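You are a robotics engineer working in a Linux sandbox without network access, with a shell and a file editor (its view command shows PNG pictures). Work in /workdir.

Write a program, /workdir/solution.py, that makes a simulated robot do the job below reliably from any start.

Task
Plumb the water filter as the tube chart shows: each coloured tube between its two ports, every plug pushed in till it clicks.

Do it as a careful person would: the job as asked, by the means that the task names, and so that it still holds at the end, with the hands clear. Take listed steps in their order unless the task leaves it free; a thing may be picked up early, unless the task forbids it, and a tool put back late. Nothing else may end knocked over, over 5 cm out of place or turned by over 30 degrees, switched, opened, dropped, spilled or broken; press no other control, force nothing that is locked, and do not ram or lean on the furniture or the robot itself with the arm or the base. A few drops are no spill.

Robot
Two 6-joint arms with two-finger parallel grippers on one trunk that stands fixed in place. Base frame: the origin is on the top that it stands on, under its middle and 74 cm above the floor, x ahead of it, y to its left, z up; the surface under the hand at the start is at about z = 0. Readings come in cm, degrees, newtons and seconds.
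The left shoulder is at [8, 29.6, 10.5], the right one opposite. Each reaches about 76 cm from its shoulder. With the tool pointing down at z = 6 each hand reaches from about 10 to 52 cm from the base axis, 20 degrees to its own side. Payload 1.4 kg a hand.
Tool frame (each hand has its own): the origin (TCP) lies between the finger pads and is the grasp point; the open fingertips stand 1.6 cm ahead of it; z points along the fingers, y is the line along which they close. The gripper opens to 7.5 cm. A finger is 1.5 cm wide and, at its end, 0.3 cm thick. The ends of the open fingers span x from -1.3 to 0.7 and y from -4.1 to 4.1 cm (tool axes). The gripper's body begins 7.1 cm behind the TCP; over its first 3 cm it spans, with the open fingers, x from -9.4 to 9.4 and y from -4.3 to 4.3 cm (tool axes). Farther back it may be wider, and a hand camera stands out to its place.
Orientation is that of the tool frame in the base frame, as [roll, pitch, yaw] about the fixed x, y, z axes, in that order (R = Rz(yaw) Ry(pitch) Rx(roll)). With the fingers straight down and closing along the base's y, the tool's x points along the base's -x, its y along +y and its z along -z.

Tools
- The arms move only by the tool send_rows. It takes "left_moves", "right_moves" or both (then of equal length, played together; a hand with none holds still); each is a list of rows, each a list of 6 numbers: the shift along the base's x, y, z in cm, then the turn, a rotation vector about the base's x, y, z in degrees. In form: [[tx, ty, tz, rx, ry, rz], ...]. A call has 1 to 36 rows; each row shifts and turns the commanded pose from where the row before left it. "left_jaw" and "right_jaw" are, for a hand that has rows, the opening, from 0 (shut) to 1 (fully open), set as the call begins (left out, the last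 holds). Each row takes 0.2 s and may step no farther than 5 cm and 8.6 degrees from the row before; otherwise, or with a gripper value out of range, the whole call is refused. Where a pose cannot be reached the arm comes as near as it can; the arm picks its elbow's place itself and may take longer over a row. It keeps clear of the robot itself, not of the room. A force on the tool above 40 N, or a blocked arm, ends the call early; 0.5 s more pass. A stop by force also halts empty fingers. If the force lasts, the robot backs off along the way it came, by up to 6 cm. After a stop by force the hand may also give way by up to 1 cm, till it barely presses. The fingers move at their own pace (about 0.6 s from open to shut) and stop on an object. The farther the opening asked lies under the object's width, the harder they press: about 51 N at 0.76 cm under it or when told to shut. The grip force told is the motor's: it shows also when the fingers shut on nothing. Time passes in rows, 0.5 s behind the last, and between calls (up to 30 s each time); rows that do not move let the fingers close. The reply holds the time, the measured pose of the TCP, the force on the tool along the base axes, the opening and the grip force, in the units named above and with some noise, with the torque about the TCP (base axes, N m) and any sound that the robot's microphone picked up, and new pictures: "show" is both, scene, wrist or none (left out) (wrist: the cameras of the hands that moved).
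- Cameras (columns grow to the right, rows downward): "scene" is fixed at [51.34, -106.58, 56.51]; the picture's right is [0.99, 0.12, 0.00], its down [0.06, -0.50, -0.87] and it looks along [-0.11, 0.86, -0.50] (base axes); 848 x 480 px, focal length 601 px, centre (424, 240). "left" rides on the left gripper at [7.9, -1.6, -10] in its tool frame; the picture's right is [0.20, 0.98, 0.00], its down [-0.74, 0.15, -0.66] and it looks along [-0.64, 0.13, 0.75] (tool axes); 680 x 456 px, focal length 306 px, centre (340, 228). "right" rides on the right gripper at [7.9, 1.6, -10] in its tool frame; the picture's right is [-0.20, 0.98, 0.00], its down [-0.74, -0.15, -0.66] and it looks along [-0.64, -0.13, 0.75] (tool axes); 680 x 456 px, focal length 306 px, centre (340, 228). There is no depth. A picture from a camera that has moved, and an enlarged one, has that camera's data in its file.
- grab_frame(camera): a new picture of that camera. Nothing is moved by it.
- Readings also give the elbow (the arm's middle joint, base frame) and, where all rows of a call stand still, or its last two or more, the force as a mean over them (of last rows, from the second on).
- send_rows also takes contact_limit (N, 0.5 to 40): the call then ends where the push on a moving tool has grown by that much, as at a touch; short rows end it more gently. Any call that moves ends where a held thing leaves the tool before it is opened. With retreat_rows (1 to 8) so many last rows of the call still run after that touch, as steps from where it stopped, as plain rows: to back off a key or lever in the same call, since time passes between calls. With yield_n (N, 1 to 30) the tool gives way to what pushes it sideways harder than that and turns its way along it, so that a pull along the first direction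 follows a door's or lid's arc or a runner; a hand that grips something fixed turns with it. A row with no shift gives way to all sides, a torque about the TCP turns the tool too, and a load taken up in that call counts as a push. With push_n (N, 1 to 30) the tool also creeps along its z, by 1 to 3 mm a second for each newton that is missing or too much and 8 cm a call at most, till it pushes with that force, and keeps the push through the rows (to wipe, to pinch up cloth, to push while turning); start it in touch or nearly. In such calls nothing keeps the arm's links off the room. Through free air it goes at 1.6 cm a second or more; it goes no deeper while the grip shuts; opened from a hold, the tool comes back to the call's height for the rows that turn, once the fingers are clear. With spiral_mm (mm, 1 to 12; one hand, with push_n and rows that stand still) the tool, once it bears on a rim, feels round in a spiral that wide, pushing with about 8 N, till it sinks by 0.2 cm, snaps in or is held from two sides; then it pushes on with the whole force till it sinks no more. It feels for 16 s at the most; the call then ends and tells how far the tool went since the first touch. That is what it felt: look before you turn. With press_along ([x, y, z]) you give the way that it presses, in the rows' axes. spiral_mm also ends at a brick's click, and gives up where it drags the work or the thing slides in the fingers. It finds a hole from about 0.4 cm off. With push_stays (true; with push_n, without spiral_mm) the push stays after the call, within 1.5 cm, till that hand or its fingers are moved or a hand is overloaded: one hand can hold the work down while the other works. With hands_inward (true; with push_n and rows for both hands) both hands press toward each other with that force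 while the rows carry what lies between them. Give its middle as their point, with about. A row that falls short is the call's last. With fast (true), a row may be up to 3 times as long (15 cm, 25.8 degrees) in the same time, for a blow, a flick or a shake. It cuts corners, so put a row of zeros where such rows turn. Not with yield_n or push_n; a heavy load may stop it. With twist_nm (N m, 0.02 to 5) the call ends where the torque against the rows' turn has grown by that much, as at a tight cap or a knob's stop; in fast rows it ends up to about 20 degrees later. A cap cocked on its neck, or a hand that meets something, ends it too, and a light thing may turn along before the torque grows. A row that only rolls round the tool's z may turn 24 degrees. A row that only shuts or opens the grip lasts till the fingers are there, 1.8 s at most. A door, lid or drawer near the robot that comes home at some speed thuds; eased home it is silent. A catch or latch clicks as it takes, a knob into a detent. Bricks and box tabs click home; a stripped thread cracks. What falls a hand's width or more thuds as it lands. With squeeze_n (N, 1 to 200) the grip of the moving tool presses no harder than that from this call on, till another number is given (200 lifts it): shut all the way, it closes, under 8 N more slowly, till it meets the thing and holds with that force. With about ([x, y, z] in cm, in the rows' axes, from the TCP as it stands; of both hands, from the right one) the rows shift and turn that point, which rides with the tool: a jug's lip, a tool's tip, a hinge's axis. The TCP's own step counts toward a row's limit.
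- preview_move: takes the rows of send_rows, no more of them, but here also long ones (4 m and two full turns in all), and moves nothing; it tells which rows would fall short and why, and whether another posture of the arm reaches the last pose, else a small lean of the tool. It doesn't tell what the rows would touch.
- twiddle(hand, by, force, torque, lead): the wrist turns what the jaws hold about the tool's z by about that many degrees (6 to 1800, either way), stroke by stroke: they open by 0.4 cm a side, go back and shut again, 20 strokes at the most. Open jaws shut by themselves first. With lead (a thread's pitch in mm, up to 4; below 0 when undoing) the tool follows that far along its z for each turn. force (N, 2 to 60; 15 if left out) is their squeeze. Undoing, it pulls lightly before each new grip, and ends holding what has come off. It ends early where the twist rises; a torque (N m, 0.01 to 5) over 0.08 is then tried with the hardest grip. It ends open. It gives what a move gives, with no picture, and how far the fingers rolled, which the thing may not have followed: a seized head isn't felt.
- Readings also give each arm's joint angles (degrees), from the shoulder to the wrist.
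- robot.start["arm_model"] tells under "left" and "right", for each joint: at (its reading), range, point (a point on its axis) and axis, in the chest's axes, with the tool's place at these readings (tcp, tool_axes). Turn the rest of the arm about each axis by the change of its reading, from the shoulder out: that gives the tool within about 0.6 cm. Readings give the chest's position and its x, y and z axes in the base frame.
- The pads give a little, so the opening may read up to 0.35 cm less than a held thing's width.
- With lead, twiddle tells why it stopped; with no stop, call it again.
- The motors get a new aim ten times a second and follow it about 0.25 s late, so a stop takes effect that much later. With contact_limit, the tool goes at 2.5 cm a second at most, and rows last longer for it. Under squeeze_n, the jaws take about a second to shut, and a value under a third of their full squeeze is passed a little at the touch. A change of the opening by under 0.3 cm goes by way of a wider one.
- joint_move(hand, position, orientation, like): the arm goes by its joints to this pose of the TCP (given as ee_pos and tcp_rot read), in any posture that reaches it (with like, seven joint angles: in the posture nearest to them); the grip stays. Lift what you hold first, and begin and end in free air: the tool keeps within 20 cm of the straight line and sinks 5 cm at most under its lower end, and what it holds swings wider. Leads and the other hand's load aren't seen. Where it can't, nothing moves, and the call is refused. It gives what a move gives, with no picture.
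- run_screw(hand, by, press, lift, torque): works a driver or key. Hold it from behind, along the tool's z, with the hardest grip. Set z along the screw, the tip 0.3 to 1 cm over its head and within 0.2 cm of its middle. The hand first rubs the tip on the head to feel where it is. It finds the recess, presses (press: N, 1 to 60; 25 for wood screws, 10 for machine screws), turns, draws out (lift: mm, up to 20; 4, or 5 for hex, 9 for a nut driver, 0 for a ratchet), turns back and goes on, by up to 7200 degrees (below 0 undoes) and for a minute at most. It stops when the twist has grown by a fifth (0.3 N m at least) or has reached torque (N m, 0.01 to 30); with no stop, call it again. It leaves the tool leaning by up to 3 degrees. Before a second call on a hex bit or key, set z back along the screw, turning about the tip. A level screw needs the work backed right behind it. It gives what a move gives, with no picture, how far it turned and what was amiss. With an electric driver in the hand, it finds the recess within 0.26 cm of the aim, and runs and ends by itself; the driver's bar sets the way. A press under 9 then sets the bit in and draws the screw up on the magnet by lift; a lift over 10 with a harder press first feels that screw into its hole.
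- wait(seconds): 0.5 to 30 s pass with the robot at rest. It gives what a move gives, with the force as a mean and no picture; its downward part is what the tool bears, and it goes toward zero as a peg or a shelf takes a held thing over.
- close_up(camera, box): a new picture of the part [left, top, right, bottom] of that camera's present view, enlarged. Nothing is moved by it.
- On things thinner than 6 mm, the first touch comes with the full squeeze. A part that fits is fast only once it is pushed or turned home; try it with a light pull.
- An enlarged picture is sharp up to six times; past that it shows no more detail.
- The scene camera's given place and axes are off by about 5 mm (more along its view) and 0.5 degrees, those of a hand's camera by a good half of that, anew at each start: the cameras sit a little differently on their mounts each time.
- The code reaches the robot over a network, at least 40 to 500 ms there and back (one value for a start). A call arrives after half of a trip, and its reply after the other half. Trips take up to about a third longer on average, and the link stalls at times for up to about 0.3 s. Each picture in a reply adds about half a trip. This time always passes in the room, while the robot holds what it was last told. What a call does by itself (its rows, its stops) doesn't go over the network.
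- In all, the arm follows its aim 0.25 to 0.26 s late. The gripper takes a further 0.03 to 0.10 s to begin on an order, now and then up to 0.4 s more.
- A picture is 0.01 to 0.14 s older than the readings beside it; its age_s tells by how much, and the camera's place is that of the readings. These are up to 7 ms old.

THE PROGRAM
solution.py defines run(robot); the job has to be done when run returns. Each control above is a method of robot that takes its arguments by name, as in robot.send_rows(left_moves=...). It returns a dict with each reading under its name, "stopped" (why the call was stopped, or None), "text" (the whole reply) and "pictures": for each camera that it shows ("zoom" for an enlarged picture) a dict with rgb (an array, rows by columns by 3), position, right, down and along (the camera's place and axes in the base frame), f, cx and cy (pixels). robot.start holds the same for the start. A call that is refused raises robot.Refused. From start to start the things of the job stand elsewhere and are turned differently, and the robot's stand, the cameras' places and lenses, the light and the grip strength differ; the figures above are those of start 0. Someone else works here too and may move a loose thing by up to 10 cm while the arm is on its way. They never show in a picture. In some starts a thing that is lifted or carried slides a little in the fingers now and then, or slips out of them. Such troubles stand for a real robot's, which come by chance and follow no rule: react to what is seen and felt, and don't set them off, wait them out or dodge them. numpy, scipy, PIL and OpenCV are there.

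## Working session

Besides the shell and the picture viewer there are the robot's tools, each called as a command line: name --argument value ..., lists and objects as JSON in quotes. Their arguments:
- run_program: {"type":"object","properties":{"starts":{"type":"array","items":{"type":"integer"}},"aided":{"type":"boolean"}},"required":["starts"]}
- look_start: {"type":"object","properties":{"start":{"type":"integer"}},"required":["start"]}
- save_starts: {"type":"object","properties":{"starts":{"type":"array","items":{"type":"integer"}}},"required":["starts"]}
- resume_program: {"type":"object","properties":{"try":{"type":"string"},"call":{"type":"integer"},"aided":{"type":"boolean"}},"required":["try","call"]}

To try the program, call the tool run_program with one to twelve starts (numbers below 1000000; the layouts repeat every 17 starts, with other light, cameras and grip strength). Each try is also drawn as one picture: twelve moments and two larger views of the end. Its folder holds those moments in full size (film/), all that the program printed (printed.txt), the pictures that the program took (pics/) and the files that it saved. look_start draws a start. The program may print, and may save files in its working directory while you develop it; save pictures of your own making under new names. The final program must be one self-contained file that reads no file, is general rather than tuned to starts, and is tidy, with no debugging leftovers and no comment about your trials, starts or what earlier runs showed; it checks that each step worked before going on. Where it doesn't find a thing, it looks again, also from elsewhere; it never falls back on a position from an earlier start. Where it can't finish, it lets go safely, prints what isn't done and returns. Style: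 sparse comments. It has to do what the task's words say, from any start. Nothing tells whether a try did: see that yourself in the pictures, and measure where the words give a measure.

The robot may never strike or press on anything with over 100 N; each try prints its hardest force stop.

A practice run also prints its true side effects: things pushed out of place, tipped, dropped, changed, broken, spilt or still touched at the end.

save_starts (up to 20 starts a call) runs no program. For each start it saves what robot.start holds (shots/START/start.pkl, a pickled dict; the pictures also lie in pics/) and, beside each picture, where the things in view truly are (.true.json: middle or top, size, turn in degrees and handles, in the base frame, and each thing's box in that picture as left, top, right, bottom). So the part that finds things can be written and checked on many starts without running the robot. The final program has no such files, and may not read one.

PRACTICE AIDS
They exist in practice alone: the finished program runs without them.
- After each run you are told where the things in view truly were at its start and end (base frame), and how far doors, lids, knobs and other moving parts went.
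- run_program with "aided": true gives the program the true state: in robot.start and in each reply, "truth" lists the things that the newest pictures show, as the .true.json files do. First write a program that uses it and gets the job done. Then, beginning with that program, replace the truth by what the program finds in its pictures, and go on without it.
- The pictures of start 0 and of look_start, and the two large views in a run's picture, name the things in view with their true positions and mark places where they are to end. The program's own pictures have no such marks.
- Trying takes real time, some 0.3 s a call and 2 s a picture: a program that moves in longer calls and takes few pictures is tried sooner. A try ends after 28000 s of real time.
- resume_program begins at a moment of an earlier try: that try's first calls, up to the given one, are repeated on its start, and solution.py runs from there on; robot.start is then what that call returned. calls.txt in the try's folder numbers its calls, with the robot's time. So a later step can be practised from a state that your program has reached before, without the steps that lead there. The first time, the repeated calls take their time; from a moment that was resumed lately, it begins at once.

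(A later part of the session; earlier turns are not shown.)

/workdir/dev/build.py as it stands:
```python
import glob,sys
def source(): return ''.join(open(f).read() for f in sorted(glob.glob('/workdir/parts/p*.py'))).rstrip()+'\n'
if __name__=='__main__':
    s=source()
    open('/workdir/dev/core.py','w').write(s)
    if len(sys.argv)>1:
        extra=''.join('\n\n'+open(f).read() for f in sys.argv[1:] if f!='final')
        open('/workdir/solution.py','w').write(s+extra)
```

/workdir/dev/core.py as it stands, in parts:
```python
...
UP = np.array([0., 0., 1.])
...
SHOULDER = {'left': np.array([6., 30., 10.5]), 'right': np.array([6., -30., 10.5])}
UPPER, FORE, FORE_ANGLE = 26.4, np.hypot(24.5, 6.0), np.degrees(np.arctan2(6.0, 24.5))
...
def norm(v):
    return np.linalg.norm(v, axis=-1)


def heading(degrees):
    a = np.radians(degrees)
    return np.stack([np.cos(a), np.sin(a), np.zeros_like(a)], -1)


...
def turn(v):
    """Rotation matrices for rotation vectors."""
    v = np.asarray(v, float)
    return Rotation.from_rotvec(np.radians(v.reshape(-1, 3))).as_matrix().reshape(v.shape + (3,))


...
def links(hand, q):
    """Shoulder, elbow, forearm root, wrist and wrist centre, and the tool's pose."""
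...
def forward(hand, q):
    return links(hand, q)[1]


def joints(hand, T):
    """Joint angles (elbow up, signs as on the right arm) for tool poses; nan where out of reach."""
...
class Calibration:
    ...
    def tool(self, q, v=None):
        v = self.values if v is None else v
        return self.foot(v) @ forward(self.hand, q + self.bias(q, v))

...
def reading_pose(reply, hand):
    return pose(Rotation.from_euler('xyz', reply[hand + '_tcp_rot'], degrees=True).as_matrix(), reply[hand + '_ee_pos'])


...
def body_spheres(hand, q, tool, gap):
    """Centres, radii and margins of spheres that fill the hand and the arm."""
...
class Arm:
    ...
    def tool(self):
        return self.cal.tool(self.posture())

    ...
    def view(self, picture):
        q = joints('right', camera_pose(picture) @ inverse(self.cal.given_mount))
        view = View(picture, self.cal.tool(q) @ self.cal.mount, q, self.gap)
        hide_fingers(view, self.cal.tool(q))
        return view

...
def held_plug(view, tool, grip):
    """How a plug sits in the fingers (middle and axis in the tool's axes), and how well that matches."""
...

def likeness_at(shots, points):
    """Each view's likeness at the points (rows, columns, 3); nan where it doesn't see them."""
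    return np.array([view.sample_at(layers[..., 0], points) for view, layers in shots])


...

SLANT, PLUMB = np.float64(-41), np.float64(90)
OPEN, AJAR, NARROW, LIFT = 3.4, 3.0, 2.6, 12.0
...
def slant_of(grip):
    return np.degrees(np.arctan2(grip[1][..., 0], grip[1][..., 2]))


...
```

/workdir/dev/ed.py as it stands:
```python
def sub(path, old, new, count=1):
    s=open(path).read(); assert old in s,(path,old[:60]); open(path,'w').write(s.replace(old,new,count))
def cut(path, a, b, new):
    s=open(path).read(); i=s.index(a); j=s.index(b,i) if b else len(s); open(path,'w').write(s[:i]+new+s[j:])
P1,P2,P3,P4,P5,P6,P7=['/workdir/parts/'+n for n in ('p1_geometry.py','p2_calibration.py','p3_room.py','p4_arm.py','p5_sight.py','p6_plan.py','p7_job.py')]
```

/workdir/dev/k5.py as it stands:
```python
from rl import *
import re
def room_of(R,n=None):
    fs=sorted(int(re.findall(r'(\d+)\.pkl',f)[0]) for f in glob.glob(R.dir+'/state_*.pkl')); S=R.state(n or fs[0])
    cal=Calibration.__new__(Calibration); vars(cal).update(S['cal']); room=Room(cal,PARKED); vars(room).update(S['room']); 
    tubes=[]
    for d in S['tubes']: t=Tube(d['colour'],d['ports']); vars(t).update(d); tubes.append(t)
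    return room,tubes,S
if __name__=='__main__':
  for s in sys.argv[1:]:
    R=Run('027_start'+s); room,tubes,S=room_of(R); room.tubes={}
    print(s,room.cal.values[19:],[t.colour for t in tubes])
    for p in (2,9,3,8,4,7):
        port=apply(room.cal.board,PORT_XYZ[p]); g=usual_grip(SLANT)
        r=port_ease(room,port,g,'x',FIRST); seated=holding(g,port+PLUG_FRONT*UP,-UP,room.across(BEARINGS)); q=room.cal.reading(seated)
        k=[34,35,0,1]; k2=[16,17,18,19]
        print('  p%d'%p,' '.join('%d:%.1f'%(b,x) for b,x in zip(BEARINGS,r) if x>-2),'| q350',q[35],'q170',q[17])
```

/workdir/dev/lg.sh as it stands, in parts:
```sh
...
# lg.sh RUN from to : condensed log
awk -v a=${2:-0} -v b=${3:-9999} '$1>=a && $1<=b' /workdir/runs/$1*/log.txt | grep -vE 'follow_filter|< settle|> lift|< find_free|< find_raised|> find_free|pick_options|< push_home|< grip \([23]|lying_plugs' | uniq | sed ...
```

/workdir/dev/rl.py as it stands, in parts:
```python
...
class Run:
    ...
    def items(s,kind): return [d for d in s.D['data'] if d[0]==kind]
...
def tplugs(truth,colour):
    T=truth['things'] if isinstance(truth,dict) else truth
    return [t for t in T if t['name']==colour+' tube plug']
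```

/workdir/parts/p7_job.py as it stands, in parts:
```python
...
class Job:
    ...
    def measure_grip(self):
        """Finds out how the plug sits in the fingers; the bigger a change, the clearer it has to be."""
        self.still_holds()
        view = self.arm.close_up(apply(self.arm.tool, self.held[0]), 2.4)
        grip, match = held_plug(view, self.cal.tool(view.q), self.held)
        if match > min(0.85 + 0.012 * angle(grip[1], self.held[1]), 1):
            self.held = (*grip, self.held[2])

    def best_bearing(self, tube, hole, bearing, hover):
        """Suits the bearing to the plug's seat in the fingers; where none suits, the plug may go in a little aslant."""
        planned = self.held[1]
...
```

View /workdir/pics/a.png

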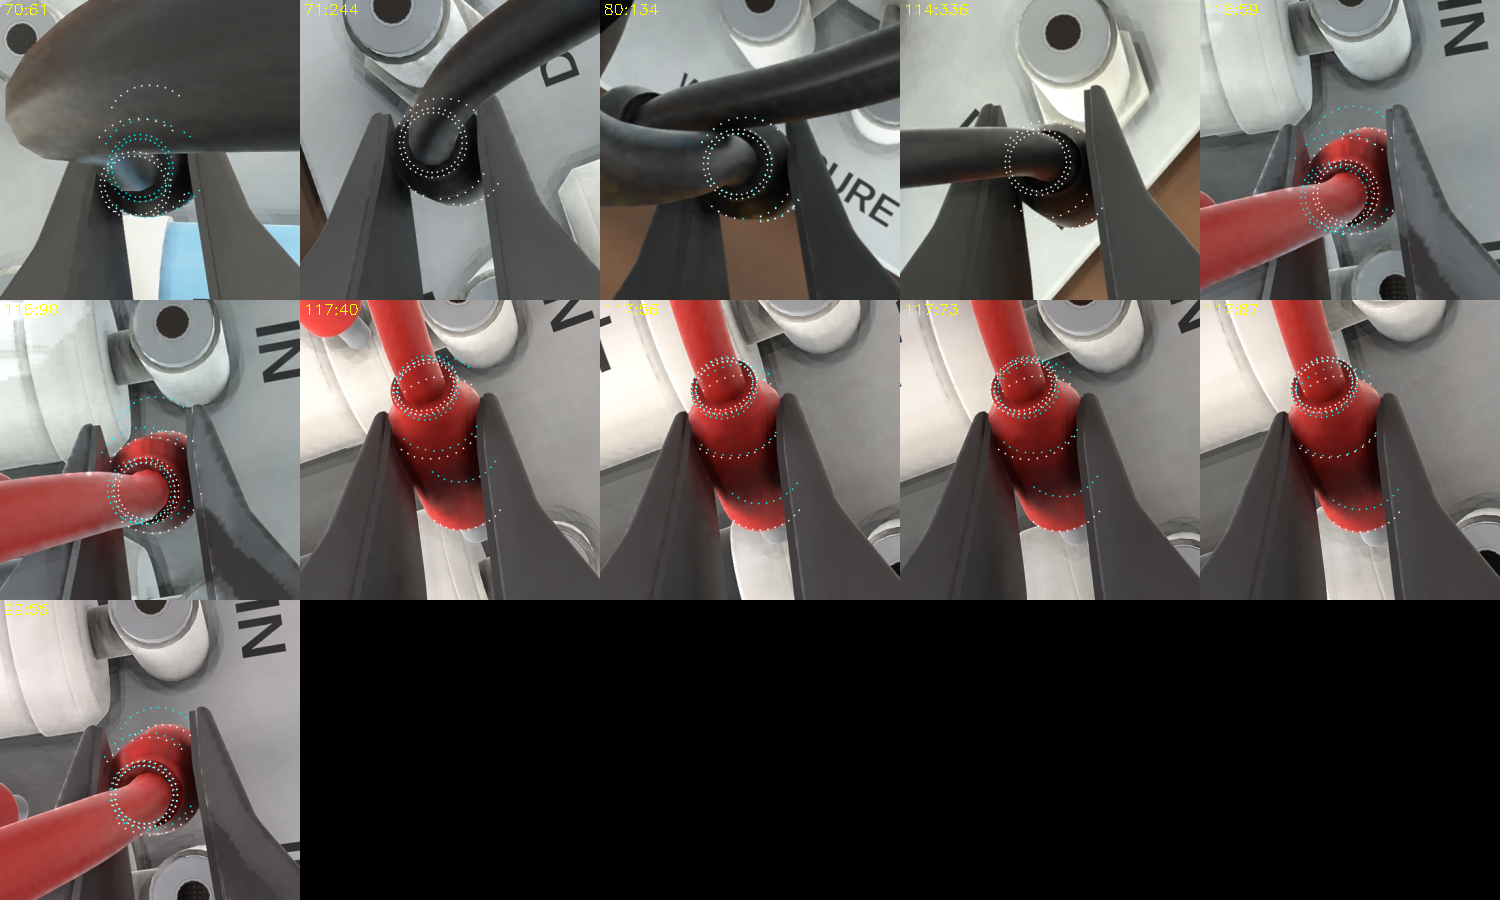

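```bash
cd /workdir/dev; cat > e13e.py <<'E'
from ed import *
sub(P5,'''def likeness_at(shots, points):''','''def slid_grips(grip):
    """Guesses for a plug that has slid or turned far in the fingers."""
    middle, axis = grip[:2]
    return [(middle + 1.2 * (turned - axis) + shift * np.cross([0, 1, 0], axis), turned)
            for turned in turn([[0, -20, 0], [0, 20, 0]]) @ axis for shift in (-0.55, 0.55)]


def likeness_at(shots, points):''')
sub(P7,"""        grip, match = held_plug(view, self.cal.tool(view.q), self.held)
""","""        grip, match = held_plug(view, self.cal.tool(view.q), self.held)
        for guess in slid_grips(self.held) if match < 1.2 else ():
            other, rival = held_plug(view, self.cal.tool(view.q), guess)
            if rival > max(match + 0.12, 1):
                grip, match = other, rival
""")
E
python3 e13e.py; python3 build.py; export OMP_NUM_THREADS=1 OPENBLAS_NUM_THREADS=1; cat > v5.py <<'E'
from k5 import *
for name in sorted(os.path.basename(d) for p in sys.argv[1:] for d in glob.glob('/workdir/runs/%s*'%p)):
    R=Run(name)
    for d in R.items('held_plug'):
        if d[5][1]<1.2:
            v=R.view(d[2][0][0]); tool,g=d[4]; grip,match=d[5]
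            res=[held_plug(v,tool,k) for k in slid_grips(g)]
            for o,r in res:
                if r>max(match+.12,1): grip,match=o,r
            print(name,d[1],d[3],'from %.0f: %.0f %.2f -> %.0f %.2f'%(slant_of(g),slant_of(d[5][0]),d[5][1],slant_of(grip),match),['%.2f/%.0f'%(r,slant_of(o)) for o,r in res],'true tilt',[t.get('tilt') for t in tplugs(d[6],d[3])])
E
timeout 500 python3 v5.py 034 036; f(){ awk -v a=$2 -v b=$3 '$1>=a && $1<=b' ../runs/$1/log.txt | grep -v "follow_filter\|first_ports" | sed -E 's/np.int64//g; s/np.float64//g; s/\[ +/[/g; s/ +/ /g' | cut -c1-${W:-175}; echo; }; f 036_start98 40 66
```

```text
034_start70 61 black from -41: -36 0.76 -> -36 0.76 ['0.68/-67', '0.39/-62', '0.82/-19', '0.71/-8'] true tilt [13, 4]
034_start70 87 black from -45: -50 1.17 -> -50 1.17 ['1.08/-51', '1.11/-50', '0.73/-21', '0.92/-19'] true tilt []
034_start71 244 black from -40: -42 1.06 -> -42 1.06 ['1.05/-42', '0.71/-74', '0.83/-36', '0.98/-18'] true tilt []
034_start75 119 black from -41: -42 1.19 -> -42 1.19 ['1.20/-42', '0.76/-42', '1.20/-42', '0.84/-11'] true tilt []
034_start80 41 green from -41: -41 1.14 -> -41 1.14 ['0.74/-58', '1.13/-42', '1.13/-42', '1.13/-42'] true tilt [2, 11]
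034_start80 69 green from -40: -40 1.18 -> -40 1.18 ['0.84/-46', '1.16/-40', '1.03/-39', '1.12/-39'] true tilt [1, 1]
034_start80 134 black from -40: -42 1.03 -> -42 1.03 ['1.03/-42', '0.62/-76', '0.90/-23', '0.90/-21'] true tilt [1]
036_start105 132 black from -41: -41 1.16 -> -41 1.16 ['1.00/-42', '1.15/-41', '1.15/-41', '1.16/-41'] true tilt []
036_start114 336 black from -46: -46 1.05 -> -46 1.05 ['1.04/-46', '0.58/-51', '0.98/-26', '0.94/-14'] true tilt []
036_start116 59 red from -41: -22 0.99 -> -29 1.44 ['1.05/-50', '0.40/-67', '1.44/-29', '0.37/-26'] true tilt [11, 12]
036_start116 90 red from -41: -20 1.01 -> -31 1.40 ['1.05/-54', '0.54/-58', '1.40/-31', '0.46/-10'] true tilt [10, 11]
036_start117 40 red from -41: -51 0.88 -> -69 1.24 ['0.55/-50', '1.24/-69', '0.91/-22', '0.89/-13'] true tilt [28, 22]
036_start117 56 red from -41: -58 0.89 -> -69 1.11 ['0.67/-51', '1.11/-69', '0.88/-21', '0.78/-19'] true tilt [30, 14]
036_start117 73 red from -41: -56 0.87 -> -69 1.06 ['0.57/-50', '1.06/-69', '0.88/-18', '0.81/-16'] true tilt [29, 14]
036_start117 87 red from -41: -61 0.92 -> -70 1.18 ['0.64/-51', '1.18/-70', '0.84/-19', '0.85/-16'] true tilt [31, 14]
036_start118 312 black from -41: -42 1.19 -> -42 1.19 ['1.18/-42', '0.85/-42', '1.03/-41', '0.87/-21'] true tilt []
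036_start98 186 blue from -40: -37 1.17 -> -37 1.17 ['1.11/-38', '0.51/-57', '1.18/-37', '0.97/-20'] true tilt [2, 2]
036_start99 55 red from -41: -24 1.11 -> -30 1.54 ['1.13/-53', '0.44/-65', '1.54/-30', '0.48/-13'] true tilt [11, 12]
036_start99 395 black from -45: -44 1.17 -> -44 1.17 ['1.18/-44', '0.49/-60', '1.16/-44', '0.88/-24'] true tilt [1, 1]
 40 118 > lay_down (black [23.45 -39.95 1.99])
 41 126 < travel ([-41.9 -22.26 119.9 77.54 61.61 -71.18]) = None err [-1.09 1.55 -3.23 3.23 -1.21 -1.61] 
 44 131 < settle = None err [0.01 0.05 0.13] rot [0.03 0.07 -0.23] 
 45 133 < grip (2.60) = 2.65 
 46 135 == step black [] cpu 37 real 271
 46 135 > find_free (black)
 47 137 < travel ([-31.02 -12.28 119.08 79.86 78.06 -56.81]) = None err [-0.47 -0.6 0.06 0.07 -0.28 -0.36] 
 48 137 < lying_plugs = (([21.32 -32.77 0.75] [-0.95 -0.3 0. ] 0.81) ([23.92 -39.58 0.75] [-0.89 -0.46 0. ] 0.75)) 
 48 137 < find_free = (([21.32 -32.77 0.75] [-0.95 -0.3 0. ] 0.81) ([23.92 -39.58 0.75] [-0.89 -0.46 0. ] 0.75)) 
 48 137 < pick_options = [(0.97, 1, 105, 0, 0), (0.88, 1, 120, 0, 0), (0.87, -1, -115, 0, 0), (0.82, 1, 95, 0, 0), (0.74, -1, 105, 0, 10)] 
 48 137 > take (black ([21.32 -32.77 0.75] [-0.95 -0.3 0. ] 0.81) 90.00 0.00 0.00 (([23.92 -39.58 0.75] [-0.89 -0.46 0. ] 0.75)))
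 49 141 < travel ([-4.14 -15.2 131.51 69.2 90.1 -23.37] 3.40) = None err [-0.49 0.71 -0.65 0.56 -0.11 -0.54] 
 50 141 confirm ([21.32 -32.92 0.75] [-0.95 -0.3 0. ] [0.73]) from ([21.32 -32.77 0.75] [-0.95 -0.3 0. ]) 
 51 142 ! ["right hand out of reach, approached as far as the arm can: row 3 (row 3: the arm would meet the robot's body; short by 1.2 cm and 0.0 degrees)"] F [8.5, -2.2, 8.2]
 51 142 < settle = None err [0.49 -0.29 3.48] rot [-1.08 -0.51 0.44] 
 52 144 < grip (0.00) = 0.00 
 52 144 x take the fingers missed its plug
 52 144 > let_go (black)
 53 145 < grip (3.00) = 2.98 
 54 147 == step black [] cpu 38 real 283
 54 147 > find_free (black)
 55 149 < travel ([-3.45 -24.03 128.01 73.07 98.67 -19.4 ]) = None err [0.34 -0.3 -0.07 0.11 -0.68 0.1 ] 
 56 149 < lying_plugs = (([21.53 -32.92 0.75] [-0.95 -0.31 0. ] 0.72) ([23.95 -39.8 0.75] [-0.87 -0.5 0. ] 0.59)) 
 56 149 < find_free = (([21.53 -32.92 0.75] [-0.95 -0.31 0. ] 0.72) ([23.95 -39.8 0.75] [-0.87 -0.5 0. ] 0.59)) 
 56 149 < pick_options = [(0.96, 1, 105, 0, 0), (0.88, 1, 120, 0, 0), (0.85, -1, -115, 0, 0), (0.81, 1, 95, 0, 0), (0.75, -1, 95, 0, 0)] 
 56 149 > take (black ([23.95 -39.8 0.75] [-0.87 -0.5 0. ] 0.59) -95.00 0.00 0.00 (([21.53 -32.92 0.75] [-0.95 -0.31 0. ] 0.72)))
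 57 158 < travel ([-44.91 -19.19 135.23 68.09 85.3 103.25] 3.40) = None err [-0.42 0.42 -0.9 0.43 0. -0.82] 
 58 158 confirm ([23.77 -39.88 0.75] [-0.89 -0.45 0. ] [0.77]) from ([23.95 -39.8 0.75] [-0.87 -0.5 0. ]) 
 60 161 < settle = None err [0.02 -0.01 -0.01] rot [0.09 0.07 -0.17] 
 61 163 < grip (0.00) = 1.33 
 61 163 > lift (black)
 62 165 > lay_down (black [29.68 -36.86 2.06])
 63 169 < travel ([-34.7 -6.94 111.51 73.06 70.9 33.86]) = None err [0.09 -0.18 -0.39 1.09 0.41 0.63] 
 65 173 < settle = None err [0.29 -0.14 0.7 ] rot [-0.03 -1.37 0.15] 
 66 175 < grip (2.60) = 2.60 
```

```bash
cd /workdir/dev; export OMP_NUM_THREADS=1 OPENBLAS_NUM_THREADS=1; cat > v6.py <<'E'
from k5 import *
def parts(q):
    q=np.atleast_2d(q); c,r,_=body_spheres('right',q,forward('right',q),3)
    sh,el,_,_,wr,_=links('right',q)[0]; hand,up=c[:,:-9],(el-sh)[:,None]
    t=np.clip(((hand-sh[:,None])*up).sum(-1)/UPPER**2,0,1)
    a=norm(hand-sh[:,None]-t[...,None]*up)-3.5-r[:-9]; b=np.maximum(norm(hand[...,:2]-SHOULDER['right'][:2])-5.5,hand[...,2]-14)-r[:-9]
    k=a.argmin(1); i=np.arange(len(q))
    return np.c_[a.min(1),b.min(1),((wr-sh)*heading(q[:,0])).sum(1)-2,t[i,k]*UPPER,k,b.argmin(1)]
ok=[]
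for name in sorted(os.path.basename(d) for d in glob.glob('/workdir/runs/0[23]*')):
    if name<'024' or not os.path.exists('/workdir/runs/%s/data.pkl'%name): continue
    try: R=Run(name)
    except Exception as e: continue
    for n,k,r in R.D['rows']:
        if 'right_moves' not in k: continue
        q=joints('right',reading_pose(r,'right'))
        if not np.isfinite(q).all(): continue
        p=parts(q)[0]; F=r.get('right_mean force',r['right_wrist_force'])
        if "robot's body" in r['text']: print(name,n,r['right_ee_pos'],q.round(),p,F,re.findall(r"row \d+: ([^;]*); short by ([\d.]+)",r['text'])[:1])
        elif p[:3].min()<1.6: ok.append((p[:3].min(),name,n,q.round(),p,F))
print(len(ok))
for o in sorted(ok,key=lambda o:o[0])[:30]: print(*o[1:])
E
timeout 500 python3 v6.py | cut -c1-230
```

```text
024_start11 82 [22.69, -42.5, 2.91] [-51. -27. 150.  34.  62. -43.] [ 3.77  2.05 12.71  1.18 70.   70.  ] [-1.1, 0.3, 0.6] [("the arm would meet the robot's body", '0.8')]
024_start11 83 [22.69, -42.5, 2.91] [-51. -27. 150.  34.  62. -43.] [ 3.77  2.05 12.71  1.18 70.   70.  ] [-0.6, 0.3, 0.1] [("the arm would meet the robot's body", '0.8')]
024_start2 100 [23.65, -34.77, 7.76] [-62. -31. 151.  60.  54.  89.] [ 1.01  1.32  8.65  4.82 70.   71.  ] [6.6, 1.3, 8.9] [("the arm would meet the robot's body", '1.1')]
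024_start2 101 [23.67, -34.79, 7.79] [-62. -31. 151.  60.  54.  89.] [ 0.99  1.33  8.6   4.8  70.   70.  ] [3.2, -0.2, 9.7] [("the arm would meet the robot's body", '0.4')]
024_start2 102 [23.67, -34.78, 7.79] [-62. -31. 151.  60.  54.  89.] [ 0.97  1.32  8.56  4.79 70.   70.  ] [3.6, -0.1, 11.1] [("the arm would meet the robot's body", '0.3')]
024_start2 133 [24.84, -35.16, 7.51] [-60. -26. 151.  55.  51.  89.] [ 1.32  0.46  9.88  4.1  70.   70.  ] [1.0, -0.5, 19.4] [("the arm would meet the robot's body", '0.6')]
027_start34 219 [-2.66, -12.31, 2.73] [115. -26. 148.  37.  82. -28.] [ 2.02  1.69 13.07  0.   69.   69.  ] [0.3, -0.3, -1.9] [("the arm would meet the robot's body", '1.7')]
027_start34 654 [18.38, -31.81, 11.53] [-71.  -9. 139.  86.  57.  33.] [ 3.01  1.96 12.15  5.09 32.   32.  ] [20.3, 1.7, 5.5] [("the arm would meet the robot's body", '0.3')]
027_start34 662 [21.35, -35.69, 10.53] [-52. -32. 136.  73.  75.  83.] [ 5.37  4.18  9.55  9.52 70.   40.  ] [-3.5, -18.3, -0.9] [("the arm would meet the robot's body", '0.6')]
027_start34 663 [21.4, -35.66, 10.56] [-51. -33. 136.  73.  75.  84.] [ 5.38  4.16  9.49  9.51 70.   40.  ] [-3.5, -17.7, -0.3] [("the arm would meet the robot's body", '1.3')]
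027_start34 664 [21.4, -35.67, 10.56] [-51. -33. 136.  73.  75.  84.] [ 5.38  4.17  9.5   9.51 70.   40.  ] [-4.3, -17.6, -1.1] [("the arm would meet the robot's body", '1.3')]
027_start34 665 [21.4, -35.67, 10.56] [-51. -33. 136.  73.  75.  84.] [ 5.38  4.17  9.5   9.51 70.   40.  ] [-2.6, -17.6, -1.2] [("the arm would meet the robot's body", '1.4')]
027_start34 668 [21.7, -35.35, 10.71] [-51. -33. 136.  72.  74.  84.] [ 5.34  4.15  9.46  9.45 70.   40.  ] [0.9, -12.7, 0.1] [("the arm would meet the robot's body", '0.7')]
027_start34 690 [21.29, -36.45, 9.74] [-50. -32. 136.  71.  79.  88.] [ 5.32  4.39  9.85  9.19 70.   40.  ] [-1.4, -17.0, -3.4] [("the arm would meet the robot's body", '1.5')]
027_start34 691 [21.3, -36.46, 9.76] [-50. -32. 136.  71.  79.  88.] [ 5.32  4.39  9.83  9.19 70.   40.  ] [-0.4, -15.8, -3.7] [("the arm would meet the robot's body", '1.5')]
027_start34 692 [21.34, -36.39, 9.78] [-50. -32. 136.  71.  78.  88.] [ 5.32  4.38  9.82  9.19 70.   40.  ] [0.2, -14.3, -1.8] [("the arm would meet the robot's body", '1.4')]
027_start34 693 [21.33, -36.4, 9.78] [-50. -32. 136.  71.  79.  88.] [ 5.32  4.38  9.82  9.2  70.   40.  ] [-0.9, -15.5, -2.9] [("the arm would meet the robot's body", '1.6')]
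027_start43 483 [17.53, -9.39, 8.65] [  96.  -25.  149.   44.  129. -103.] [ 3.1   1.01 12.07  2.76 70.   70.  ] [2.9, 2.9, 11.3] [("the arm would meet the robot's body", '1.7')]
027_start43 484 [17.53, -9.39, 8.64] [  96.  -25.  149.   44.  129. -103.] [ 3.1   1.01 12.07  2.75 70.   70.  ] [3.3, 2.9, 11.3] [("the arm would meet the robot's body", '1.2')]
027_start43 485 [17.53, -9.39, 8.64] [  96.  -25.  149.   44.  129. -103.] [ 3.1   1.01 12.07  2.75 70.   70.  ] [1.9, 2.7, 11.4] [("the arm would meet the robot's body", '1.4')]
027_start43 499 [17.56, -9.4, 8.23] [  96.  -24.  150.   43.  129. -103.] [ 2.9   1.04 12.1   2.44 70.   70.  ] [2.5, 2.4, 8.8] [("the arm would meet the robot's body", '1.3')]
031_start58 367 [22.23, -19.13, 7.75] [ 82. -11. 146.  61. 133. -77.] [ 2.96  1.67 12.62  5.9  70.   70.  ] [-1.0, 1.3, 18.7] [("the arm would meet the robot's body", '0.6')]
031_start62 94 [22.38, -42.09, 3.15] [-51. -29. 151.  35.  62. -43.] [ 3.4   1.48 12.13  1.26 70.   70.  ] [1.0, -0.8, 1.3] [("the arm would meet the robot's body", '0.4')]
031_start62 95 [22.39, -42.04, 3.14] [-51. -29. 151.  35.  62. -43.] [ 3.36  1.44 12.08  1.23 70.   70.  ] [0.6, 0.1, -0.1] [("the arm would meet the robot's body", '1.0')]
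031_start62 96 [22.39, -42.04, 3.14] [-51. -29. 151.  35.  62. -43.] [ 3.36  1.44 12.08  1.23 70.   70.  ] [0.7, -0.4, 1.4] [("the arm would meet the robot's body", '1.0')]
031_start67 424 [27.02, -27.47, 7.77] [  3. -49. 153.  31.  89.  14.] [ 2.19  0.73  8.43  0.   69.   70.  ] [2.4, -0.7, 0.5] [("the arm would meet the robot's body", '0.6')]
033_start68 163 [-2.66, -11.97, 3.94] [115. -27. 145.  39.  83. -27.] [ 2.07  1.84 13.14  0.   69.   69.  ] [0.2, 1.4, 1.8] [("the arm would meet the robot's body", '0.9')]
033_start68 164 [-2.66, -11.97, 3.94] [115. -27. 145.  39.  83. -27.] [ 2.07  1.84 13.14  0.   69.   69.  ] [-0.5, 2.0, 2.0] [("the arm would meet the robot's body", '1.4')]
033_start68 165 [-2.66, -11.97, 3.93] [115. -27. 145.  39.  83. -27.] [ 2.07  1.84 13.14  0.   69.   69.  ] [0.6, 1.8, 2.1] [("the arm would meet the robot's body", '1.3')]
033_start71 746 [19.98, -24.69, 9.68] [ -7. -24. 133.  70.  74.  34.] [ 6.38  4.92 12.5   0.   22.   32.  ] [12.9, -0.9, 12.1] [("the arm would meet the robot's body", '0.4')]
036_start98 51 [19.65, -33.15, 5.43] [ -4. -14. 134.  65.  91. -24.] [ 1.82  1.46 15.28  5.45 69.   69.  ] [8.5, -2.2, 8.2] [("the arm would meet the robot's body", '1.2')]
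250
027_start34 321 [-10. -41.  77.  26. 112.   4.] [19.25 33.14 -3.57 26.4  72.   69.  ] [-0.2, 0.1, -1.6]
027_start34 323 [-11. -41.  76.  27. 110.   4.] [19.2  33.14 -3.55 26.4  72.   69.  ] [-0.1, 0.0, -0.2]
027_start34 325 [-12. -41.  76.  27. 109.   5.] [19.18 33.15 -3.55 26.4  72.   69.  ] [-0.25, 0.41, -0.58]
027_start34 319 [-10. -41.  77.  26. 112.   4.] [19.31 33.12 -3.5  26.4  72.   69.  ] [-0.2, -0.5, -3.1]
027_start34 318 [ -7. -41.  77.  25. 115.   3.] [19.34 33.25 -3.47 26.4  72.   69.  ] [0.1, -0.6, -2.6]
027_start34 220 [ 27. -53. 103.  39.  75. -20.] [17.53 18.51 -0.94 21.38 72.   69.  ] [-0.3, 1.6, 0.7]
027_start34 246 [-54. -40. 166.   2.  98.   4.] [ 1.45 -0.06 10.12  0.   70.   72.  ] [0.24, -0.5, 0.81]
027_start34 245 [-54. -40. 166.   2.  98.   4.] [ 1.46 -0.04 10.14  0.   70.   72.  ] [-0.98, 0.34, 1.83]
026_start22 81 [ 31. -36. 154.  33.  54. -48.] [ 1.94  0.01 10.4   0.38 70.   70.  ] [0.03, 0.1, 0.96]
027_start34 244 [-54. -43. 163.   8.  99.   4.] [ 1.71  0.03  9.99  0.   70.   72.  ] [-0.8, -0.38, 1.7]
033_start73 92 [ 31. -36. 155.  33.  54. -48.] [ 1.86  0.03 10.45  0.31 70.   70.  ] [-0.1, -0.8, 0.65]
033_start73 93 [ 31. -35. 156.  30.  54. -48.] [ 1.43  0.04 10.43  0.   70.   70.  ] [0.61, -0.35, 1.38]
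031_start51 286 [-47. -40. 166.   2. 108.   2.] [ 1.51  0.07 10.26  0.   70.   72.  ] [-2.42, 5.81, 7.42]
024_start5 48 [-56. -33. 153.  53.  48.  92.] [ 0.62  0.07  8.78  3.42 70.   70.  ] [-2.38, -2.04, 20.52]
027_start42 292 [-55. -34. 151.  40. 101.  23.] [ 2.25  0.08 10.75  0.   69.   70.  ] [0.18, -0.16, 0.86]
033_start73 95 [ 31. -35. 156.  30.  54. -49.] [ 1.47  0.11 10.53  0.   70.   70.  ] [-0.84, 0.0, 0.3]
033_start73 94 [ 31. -35. 156.  30.  54. -48.] [ 1.5   0.12 10.52  0.   70.   70.  ] [-0.96, -0.11, 1.25]
033_start82 171 [  2. -23. 152.  45.  49.  77.] [ 1.73  0.13 11.3   2.38 70.   70.  ] [0.22, -0.65, 0.69]
031_start51 287 [-47. -39. 166.   2. 108.   3.] [ 1.57  0.14 10.33  0.   70.   72.  ] [-0.7, 2.18, 2.48]
027_start42 294 [-55. -33. 152.  37. 101.  23.] [ 2.33  0.15 10.82  1.27 70.   70.  ] [-0.42, 0.04, 0.31]
031_start60 286 [ 11. -32. 152.  38. 112.  49.] [ 2.2   0.15 10.92  1.34 70.   70.  ] [0.75, 0.05, 0.84]
024_start5 52 [-56. -32. 153.  55.  44.  92.] [ 0.37  0.16  8.49  3.72 70.   70.  ] [-0.81, 0.85, 0.13]
027_start42 293 [-55. -33. 152.  37. 101.  23.] [ 2.34  0.16 10.83  1.28 70.   70.  ] [-0.05, 0.03, 0.8]
033_start82 172 [  1. -22. 152.  45.  49.  75.] [ 1.73  0.17 11.34  2.41 70.   70.  ] [-1.03, 1.13, -0.31]
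026_start22 82 [ 31. -35. 156.  31.  54. -48.] [ 1.64  0.18 10.59  0.   70.   70.  ] [0.1, -0.36, 0.71]
024_start5 51 [-56. -33. 153.  55.  44.  92.] [ 0.36  0.19  8.41  3.71 70.   70.  ] [-3.12, -0.58, 3.5]
031_start59 296 [-55. -33. 152.  37. 101.  23.] [ 2.36  0.19 10.86  1.26 70.   70.  ] [-0.28, 0.62, 0.39]
027_start43 354 [ 11. -32. 153.  37. 112.  49.] [ 2.15  0.19 10.95  1.21 70.   70.  ] [-0.6, -1.45, -0.73]
026_start22 83 [ 31. -34. 156.  31.  54. -48.] [ 1.65  0.2  10.64  0.   70.   70.  ] [-0.53, -0.09, -0.15]
031_start59 295 [-55. -33. 152.  37. 101.  23.] [ 2.36  0.21 10.88  1.26 70.   70.  ] [0.5, 0.21, 0.93]
```

```bash
cd /workdir/dev; export OMP_NUM_THREADS=1 OPENBLAS_NUM_THREADS=1; cat > v7.py <<'E'
from k5 import *
def parts(q):
    q=np.atleast_2d(q); c,r,_=body_spheres('right',q,forward('right',q),3)
    sh,el,_,_,wr,_=links('right',q)[0]; cam=c[0,69]; up=(el-sh)[0]
    t=np.clip((cam-sh[0])@up/UPPER**2,0,1); o=heading(q[0,0]); d=cam-SHOULDER['right']
    return np.array([norm(cam-sh[0]-t*up)-3.5-1.7,max(norm(d[:2])-5.5,cam[2]-14)-1.7,d@o,d@np.cross(UP,o),cam[2]])
ok=[]
for name in sorted(os.path.basename(d) for d in glob.glob('/workdir/runs/0[23]*')):
    if name<'024' or not os.path.exists('/workdir/runs/%s/data.pkl'%name): continue
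    try: R=Run(name)
    except Exception as e: continue
    best={}
    for n,k,r in R.D['rows']:
        if 'right_moves' not in k: continue
        q=joints('right',reading_pose(r,'right'))
        if not np.isfinite(q).all(): continue
        p=parts(q); F=r.get('right_mean force',r['right_wrist_force'])
        if p[:2].min()<3.2: best[n//12]=min(best.get(n//12,(9,)),(p[:2].min(),name,n,q.round(),p,F,r['right_ee_pos'],"body" in r['text']))
    ok+=best.values()
for o in sorted(ok,key=lambda o:o[0])[:30]: print(*o[1:])
E
timeout 500 python3 v7.py | cut -c1-200; cat g8.py
```

```text
027_start35 532 [ 56. -19. 142.  43.  85. -14.] [ 1.06  0.98  8.1  -1.16 11.32] [-0.5, 0.21, 0.38] [16.43, -13.7, 3.03] False
026_start30 27 [-31. -28. 151.  44.  74. -39.] [ 1.79  0.98  6.26 -5.26  8.79] [0.14, 0.59, 1.01] [20.62, -36.64, 1.43] False
027_start34 213 [117. -29. 137.  51.  82. -25.] [ 2.47  1.13  7.65 -3.29 14.6 ] [0.61, 0.13, 1.29] [-3.06, -12.81, 7.86] False
031_start60 294 [-29.  -9. 134.  54.  89.  -3.] [ 1.76  1.23  8.37  0.98 14.15] [-0.01, 0.27, 1.16] [21.19, -38.21, 3.31] False
036_start98 53 [ -4. -14. 134.  65.  91. -24.] [ 1.83  1.4   6.34 -4.02 17.1 ] [5.62, -1.03, 6.22] [19.64, -33.19, 5.36] False
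033_start68 160 [118. -28. 136.  50.  83. -24.] [ 2.77  1.43  8.07 -3.07 14.78] [0.29, -0.21, 0.49] [-3.51, -12.55, 7.9] False
031_start59 297 [-56. -36. 140.  52. 100.  22.] [ 2.9   1.49  6.89  5.29 14.21] [0.02, 0.53, -1.59] [14.83, -45.25, 7.92] False
036_start102 233 [-44. -15. 141.  42.  92.  -5.] [ 1.52  1.49  8.69  0.33 11.05] [0.2, -0.15, 0.74] [19.47, -44.29, 2.3] False
027_start42 292 [-55. -34. 151.  40. 101.  23.] [2.25 1.61 6.99 5.35 9.1 ] [0.18, -0.16, 0.86] [14.98, -45.25, 2.9] False
033_start68 241 [-44. -16. 139.  43.  92.  -5.] [ 1.72  1.63  8.82  0.23 11.64] [-0.13, -0.32, 0.79] [19.64, -44.4, 2.96] False
027_start34 218 [115. -26. 148.  37.  82. -28.] [ 2.02  1.69  8.04 -3.79  9.37] [0.71, 2.71, 1.09] [-2.71, -12.33, 2.73] False
027_start35 124 [ 27. -15. 137.  48.  91.   2.] [ 2.12  1.69  8.68  1.94 12.87] [-0.33, 0.69, 0.65] [22.97, -21.53, 3.51] False
031_start57 657 [ 32. -24. 137.  45.  88.  -7.] [ 2.43  1.73  8.93  0.09 13.68] [1.83, -4.44, 5.29] [23.91, -18.78, 6.71] False
031_start67 424 [  3. -49. 153.  31.  89.  14.] [2.19 1.8  7.66 4.72 9.97] [2.4, -0.7, 0.5] [27.02, -27.47, 7.77] True
027_start34 684 [-68. -38. 132.  71.  67. -55.] [ 4.96  1.99  6.21 -6.78 17.41] [-0.04, -0.02, 0.57] [14.13, -42.01, 11.45] False
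027_start34 97 [-58. -29. 151.  26.  84. -17.] [ 2.68  2.05  9.1  -1.65  7.51] [0.54, 0.01, 0.97] [18.26, -48.5, 2.89] False
027_start36 399 [-84. -20. 143.  62.  61.  13.] [ 2.56  2.27  3.68  6.58 17.97] [-0.61, -1.76, 0.4] [16.11, -39.69, 6.05] False
033_start71 748 [ -5. -17. 120.  79.  84.  -7.] [ 2.38  7.62  6.05  0.56 23.32] [-2.26, 10.68, 6.27] [20.39, -30.09, 11.99] False
031_start57 660 [ 32. -24. 127.  57.  86.  -8.] [ 3.87  2.48  8.52  0.19 18.18] [1.68, -4.91, -1.02] [23.02, -18.74, 10.67] False
031_start62 105 [-16.  -4. 134.  50.  89.  -6.] [ 2.62  2.49  9.68  0.33 12.74] [0.47, -0.25, 0.97] [23.55, -35.25, 1.66] False
027_start34 656 [-44. -40. 130.  78.  80. -35.] [ 2.57  4.88  1.   -5.19 20.58] [-1.27, 0.59, 4.61] [14.07, -37.3, 12.24] False
033_start75 233 [-16. -25. 148.  38.  99.  21.] [3.06 2.59 8.28 5.23 9.27] [-0.09, 0.68, 0.2] [23.62, -35.99, 2.06] False
033_start68 168 [111. -34. 130.  63.  80. -31.] [ 3.53  2.72  5.88 -4.25 18.42] [-0.89, -0.09, -0.62] [-0.58, -14.16, 11.52] False
027_start41 275 [-15. -24. 147.  39.  99.  21.] [3.17 2.75 8.46 5.25 9.57] [-0.07, 0.02, 0.53] [23.76, -35.87, 2.22] False
026_start17 104 [-40. -19. 130.  52.  93.  -0.] [ 4.13  2.78  9.9   1.32 15.92] [0.42, 0.14, -1.5] [21.99, -44.22, 8.1] False
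024_start2 149 [ 54. -20. 144.  37.  83. -27.] [ 3.01  2.8   9.29 -3.71  9.77] [0.3, -0.1, 0.09] [18.17, -13.4, 2.3] False
031_start51 170 [118. -24. 142.  46.  82. -36.] [ 3.33  2.81  8.44 -5.39 12.02] [-0.1, -0.16, 0.65] [-2.69, -13.21, 4.23] False
031_start51 165 [108. -30. 142.  54.  80. -45.] [ 3.98  2.84  7.22 -6.98 13.38] [-1.14, 0.92, 0.44] [1.11, -14.18, 5.36] False
027_start41 430 [-15. -24. 146.  39.  99.  21.] [3.25 2.86 8.59 5.24 9.74] [0.34, -0.31, 0.55] [23.93, -35.95, 2.44] False
031_start58 236 [-16. -23. 148.  36.  99.  21.] [3.42 2.88 8.59 5.26 8.7 ] [-0.12, 0.03, 0.48] [23.93, -36.01, 1.42] False
from g3 import *
import time
for s in (list(map(int,sys.argv[1:])) or sorted(W)):
    room,L=world(s); cal=room.cal; out=''; tot=0; ts=[Tube(c,np.array(ports)) for c,ports in CH.items()]
    t0=time.process_time(); ts=plumbing_order(room,ts); t0=time.process_time()-t0
    for t in ts:
        c,ports=t.colour,list(t.ports); ln=t.length; plan=first_ports(room,c,np.array(ports),ln)
        if not plan: out+=' | %s NONE'%c[:3]
        else:
            side=max(plan,key=plan.get); r,p,b=plan[side]; tot+=r
            seat=apply(cal.board,PORT_XYZ[p])+PLUG_FRONT*UP; away=side*room.across(b); rest,shift=rest_place(room,seat,away,ln)
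            ends=end_ease(room,apply(cal.board,PORT_XYZ[sum(ports)-p]),seat,c); g=second_grasp(room,c,seat,(rest,leaning(seat,away,rest)),ln,ends)
            out+=' | %s %.1f p%d b%d %s %.1f %d b%d'%(c[:3],r,p,wrap(b),'L(K%.1f)'%detour_rating(room,c,seat,away,ln,ends) if shift is None else 'C%.1f'%norm(shift),g[0],g[1],wrap(g[3]))
        a,b=apply(room.cal.board,PORT_XYZ[ports])+1.15*UP; room.tubes[c]=arch_rods(a,b,-UP,ln); room.plugged|=set(ports)
    print(s,'%.0fs'%t0,'%.1f'%tot,out,flush=True)
```

```bash
cd /workdir; ls; ls dev | head -100; wc -l parts/*.py; awk 'length>120' parts/*.py | head; ls runs | tail -5
```

```text
__pycache__
dev
parts
pics
runs
shots
solution.py
start0
__pycache__
a1.py
a2.py
a3.py
build.py
c1.py
c2.py
c3.py
c4.py
c5.py
c6.py
c7.py
cal12.pkl
cals.pkl
core.py
e1.py
e10a.py
e12a.py
e12b.py
e13a.py
e13b.py
e13c.py
e13d.py
e13e.py
e2.py
e3.py
e4.py
e_ctx8a.py
e_ctx8b.py
e_ctx8c.py
ed.py
f1.py
f2.py
f3.py
fake.py
g1.py
g2.py
g3.py
g4.py
g5.py
g6.py
g7.py
g8.py
grip.pkl
h1.py
h10.py
h11.py
h2.py
h3.py
h4.py
h5.py
h6.py
h7.py
h8.py
h9.py
k1.py
k2.py
k3.pkl
k3.py
k4.py
k5.py
k6.py
kin.py
lg.sh
m1.py
m2.py
m3.py
m4.py
m5.py
mont.py
n0.py
n1.py
n2.py
near.py
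ov.py
ov2.py
parts_v1
parts_v2
parts_v3
parts_v4
parts_v5
plan.json
pm.py
pv.py
r0.pkl
r0.py
r1.py
r2.py
r3.py
r4.pkl
r4.py
r5.py
rl.py
rows.py
s1.py
sg.sh
solution_035.py
t1.py
t2.py
t3.py
   197 parts/p1_geometry.py
   282 parts/p2_calibration.py
   222 parts/p3_room.py
   175 parts/p4_arm.py
   352 parts/p5_sight.py
   380 parts/p6_plan.py
   576 parts/p7_job.py
  2184 total
036_start117
036_start118
036_start97
036_start98
036_start99
```

```bash
cd /workdir/dev; cat build.py; python3 build.py final; diff ../solution.py solution_035.py
```

```text
import glob,sys
def source(): return ''.join(open(f).read() for f in sorted(glob.glob('/workdir/parts/p*.py'))).rstrip()+'\n'
if __name__=='__main__':
    s=source()
    open('/workdir/dev/core.py','w').write(s)
    if len(sys.argv)>1:
        extra=''.join('\n\n'+open(f).read() for f in sys.argv[1:] if f!='final')
        open('/workdir/solution.py','w').write(s+extra)
1037,1043d1036
< def slid_grips(grip):
<     """Guesses for a plug that has slid or turned far in the fingers."""
<     middle, axis = grip[:2]
<     return [(middle + 1.2 * (turned - axis) + shift * np.cross([0, 1, 0], axis), turned)
<             for turned in turn([[0, -20, 0], [0, 20, 0]]) @ axis for shift in (-0.55, 0.55)]
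< 
< 
1991,1994d1983
<         for guess in slid_grips(self.held) if match < 1.2 else ():
<             other, rival = held_plug(view, self.cal.tool(view.q), guess)
<             if rival > max(match + 0.12, 1):
<                 grip, match = other, rival
2094c2083
<         for force in (4.5, 8, 12):
---
>         for force in (6, 10, 14):
2097c2086
<             if risen > 1.5 or arm.force[2] < -2:
---
>             if risen > 1.5 or arm.force[2] < -3:
2099,2104c2088,2089
<         holds = arm.clicks > 0 and risen < 1.5
<         if holds:
<             offset = self.room.across(bearing + np.array([90, 0])) @ (apply(arm.tool, self.tip()) - seen)
<             self.offsets.append(np.clip(offset, -0.4, 0.4))
<             arm.press(self.tip(), (seated, 21, 5))  # the pull may have drawn it up a little
<         arm.press(self.tip(), (seated, 0, 4))
---
>         offset = self.room.across(bearing + np.array([90, 0])) @ (apply(arm.tool, self.tip()) - seen)
>         arm.press(self.tip(), (seated, 0, 2))
2106c2091,2094
<         return holds
---
>         if risen > 1.5 or not arm.clicks:
>             return False
>         self.offsets.append(np.clip(offset, -0.4, 0.4))
>         return True
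```

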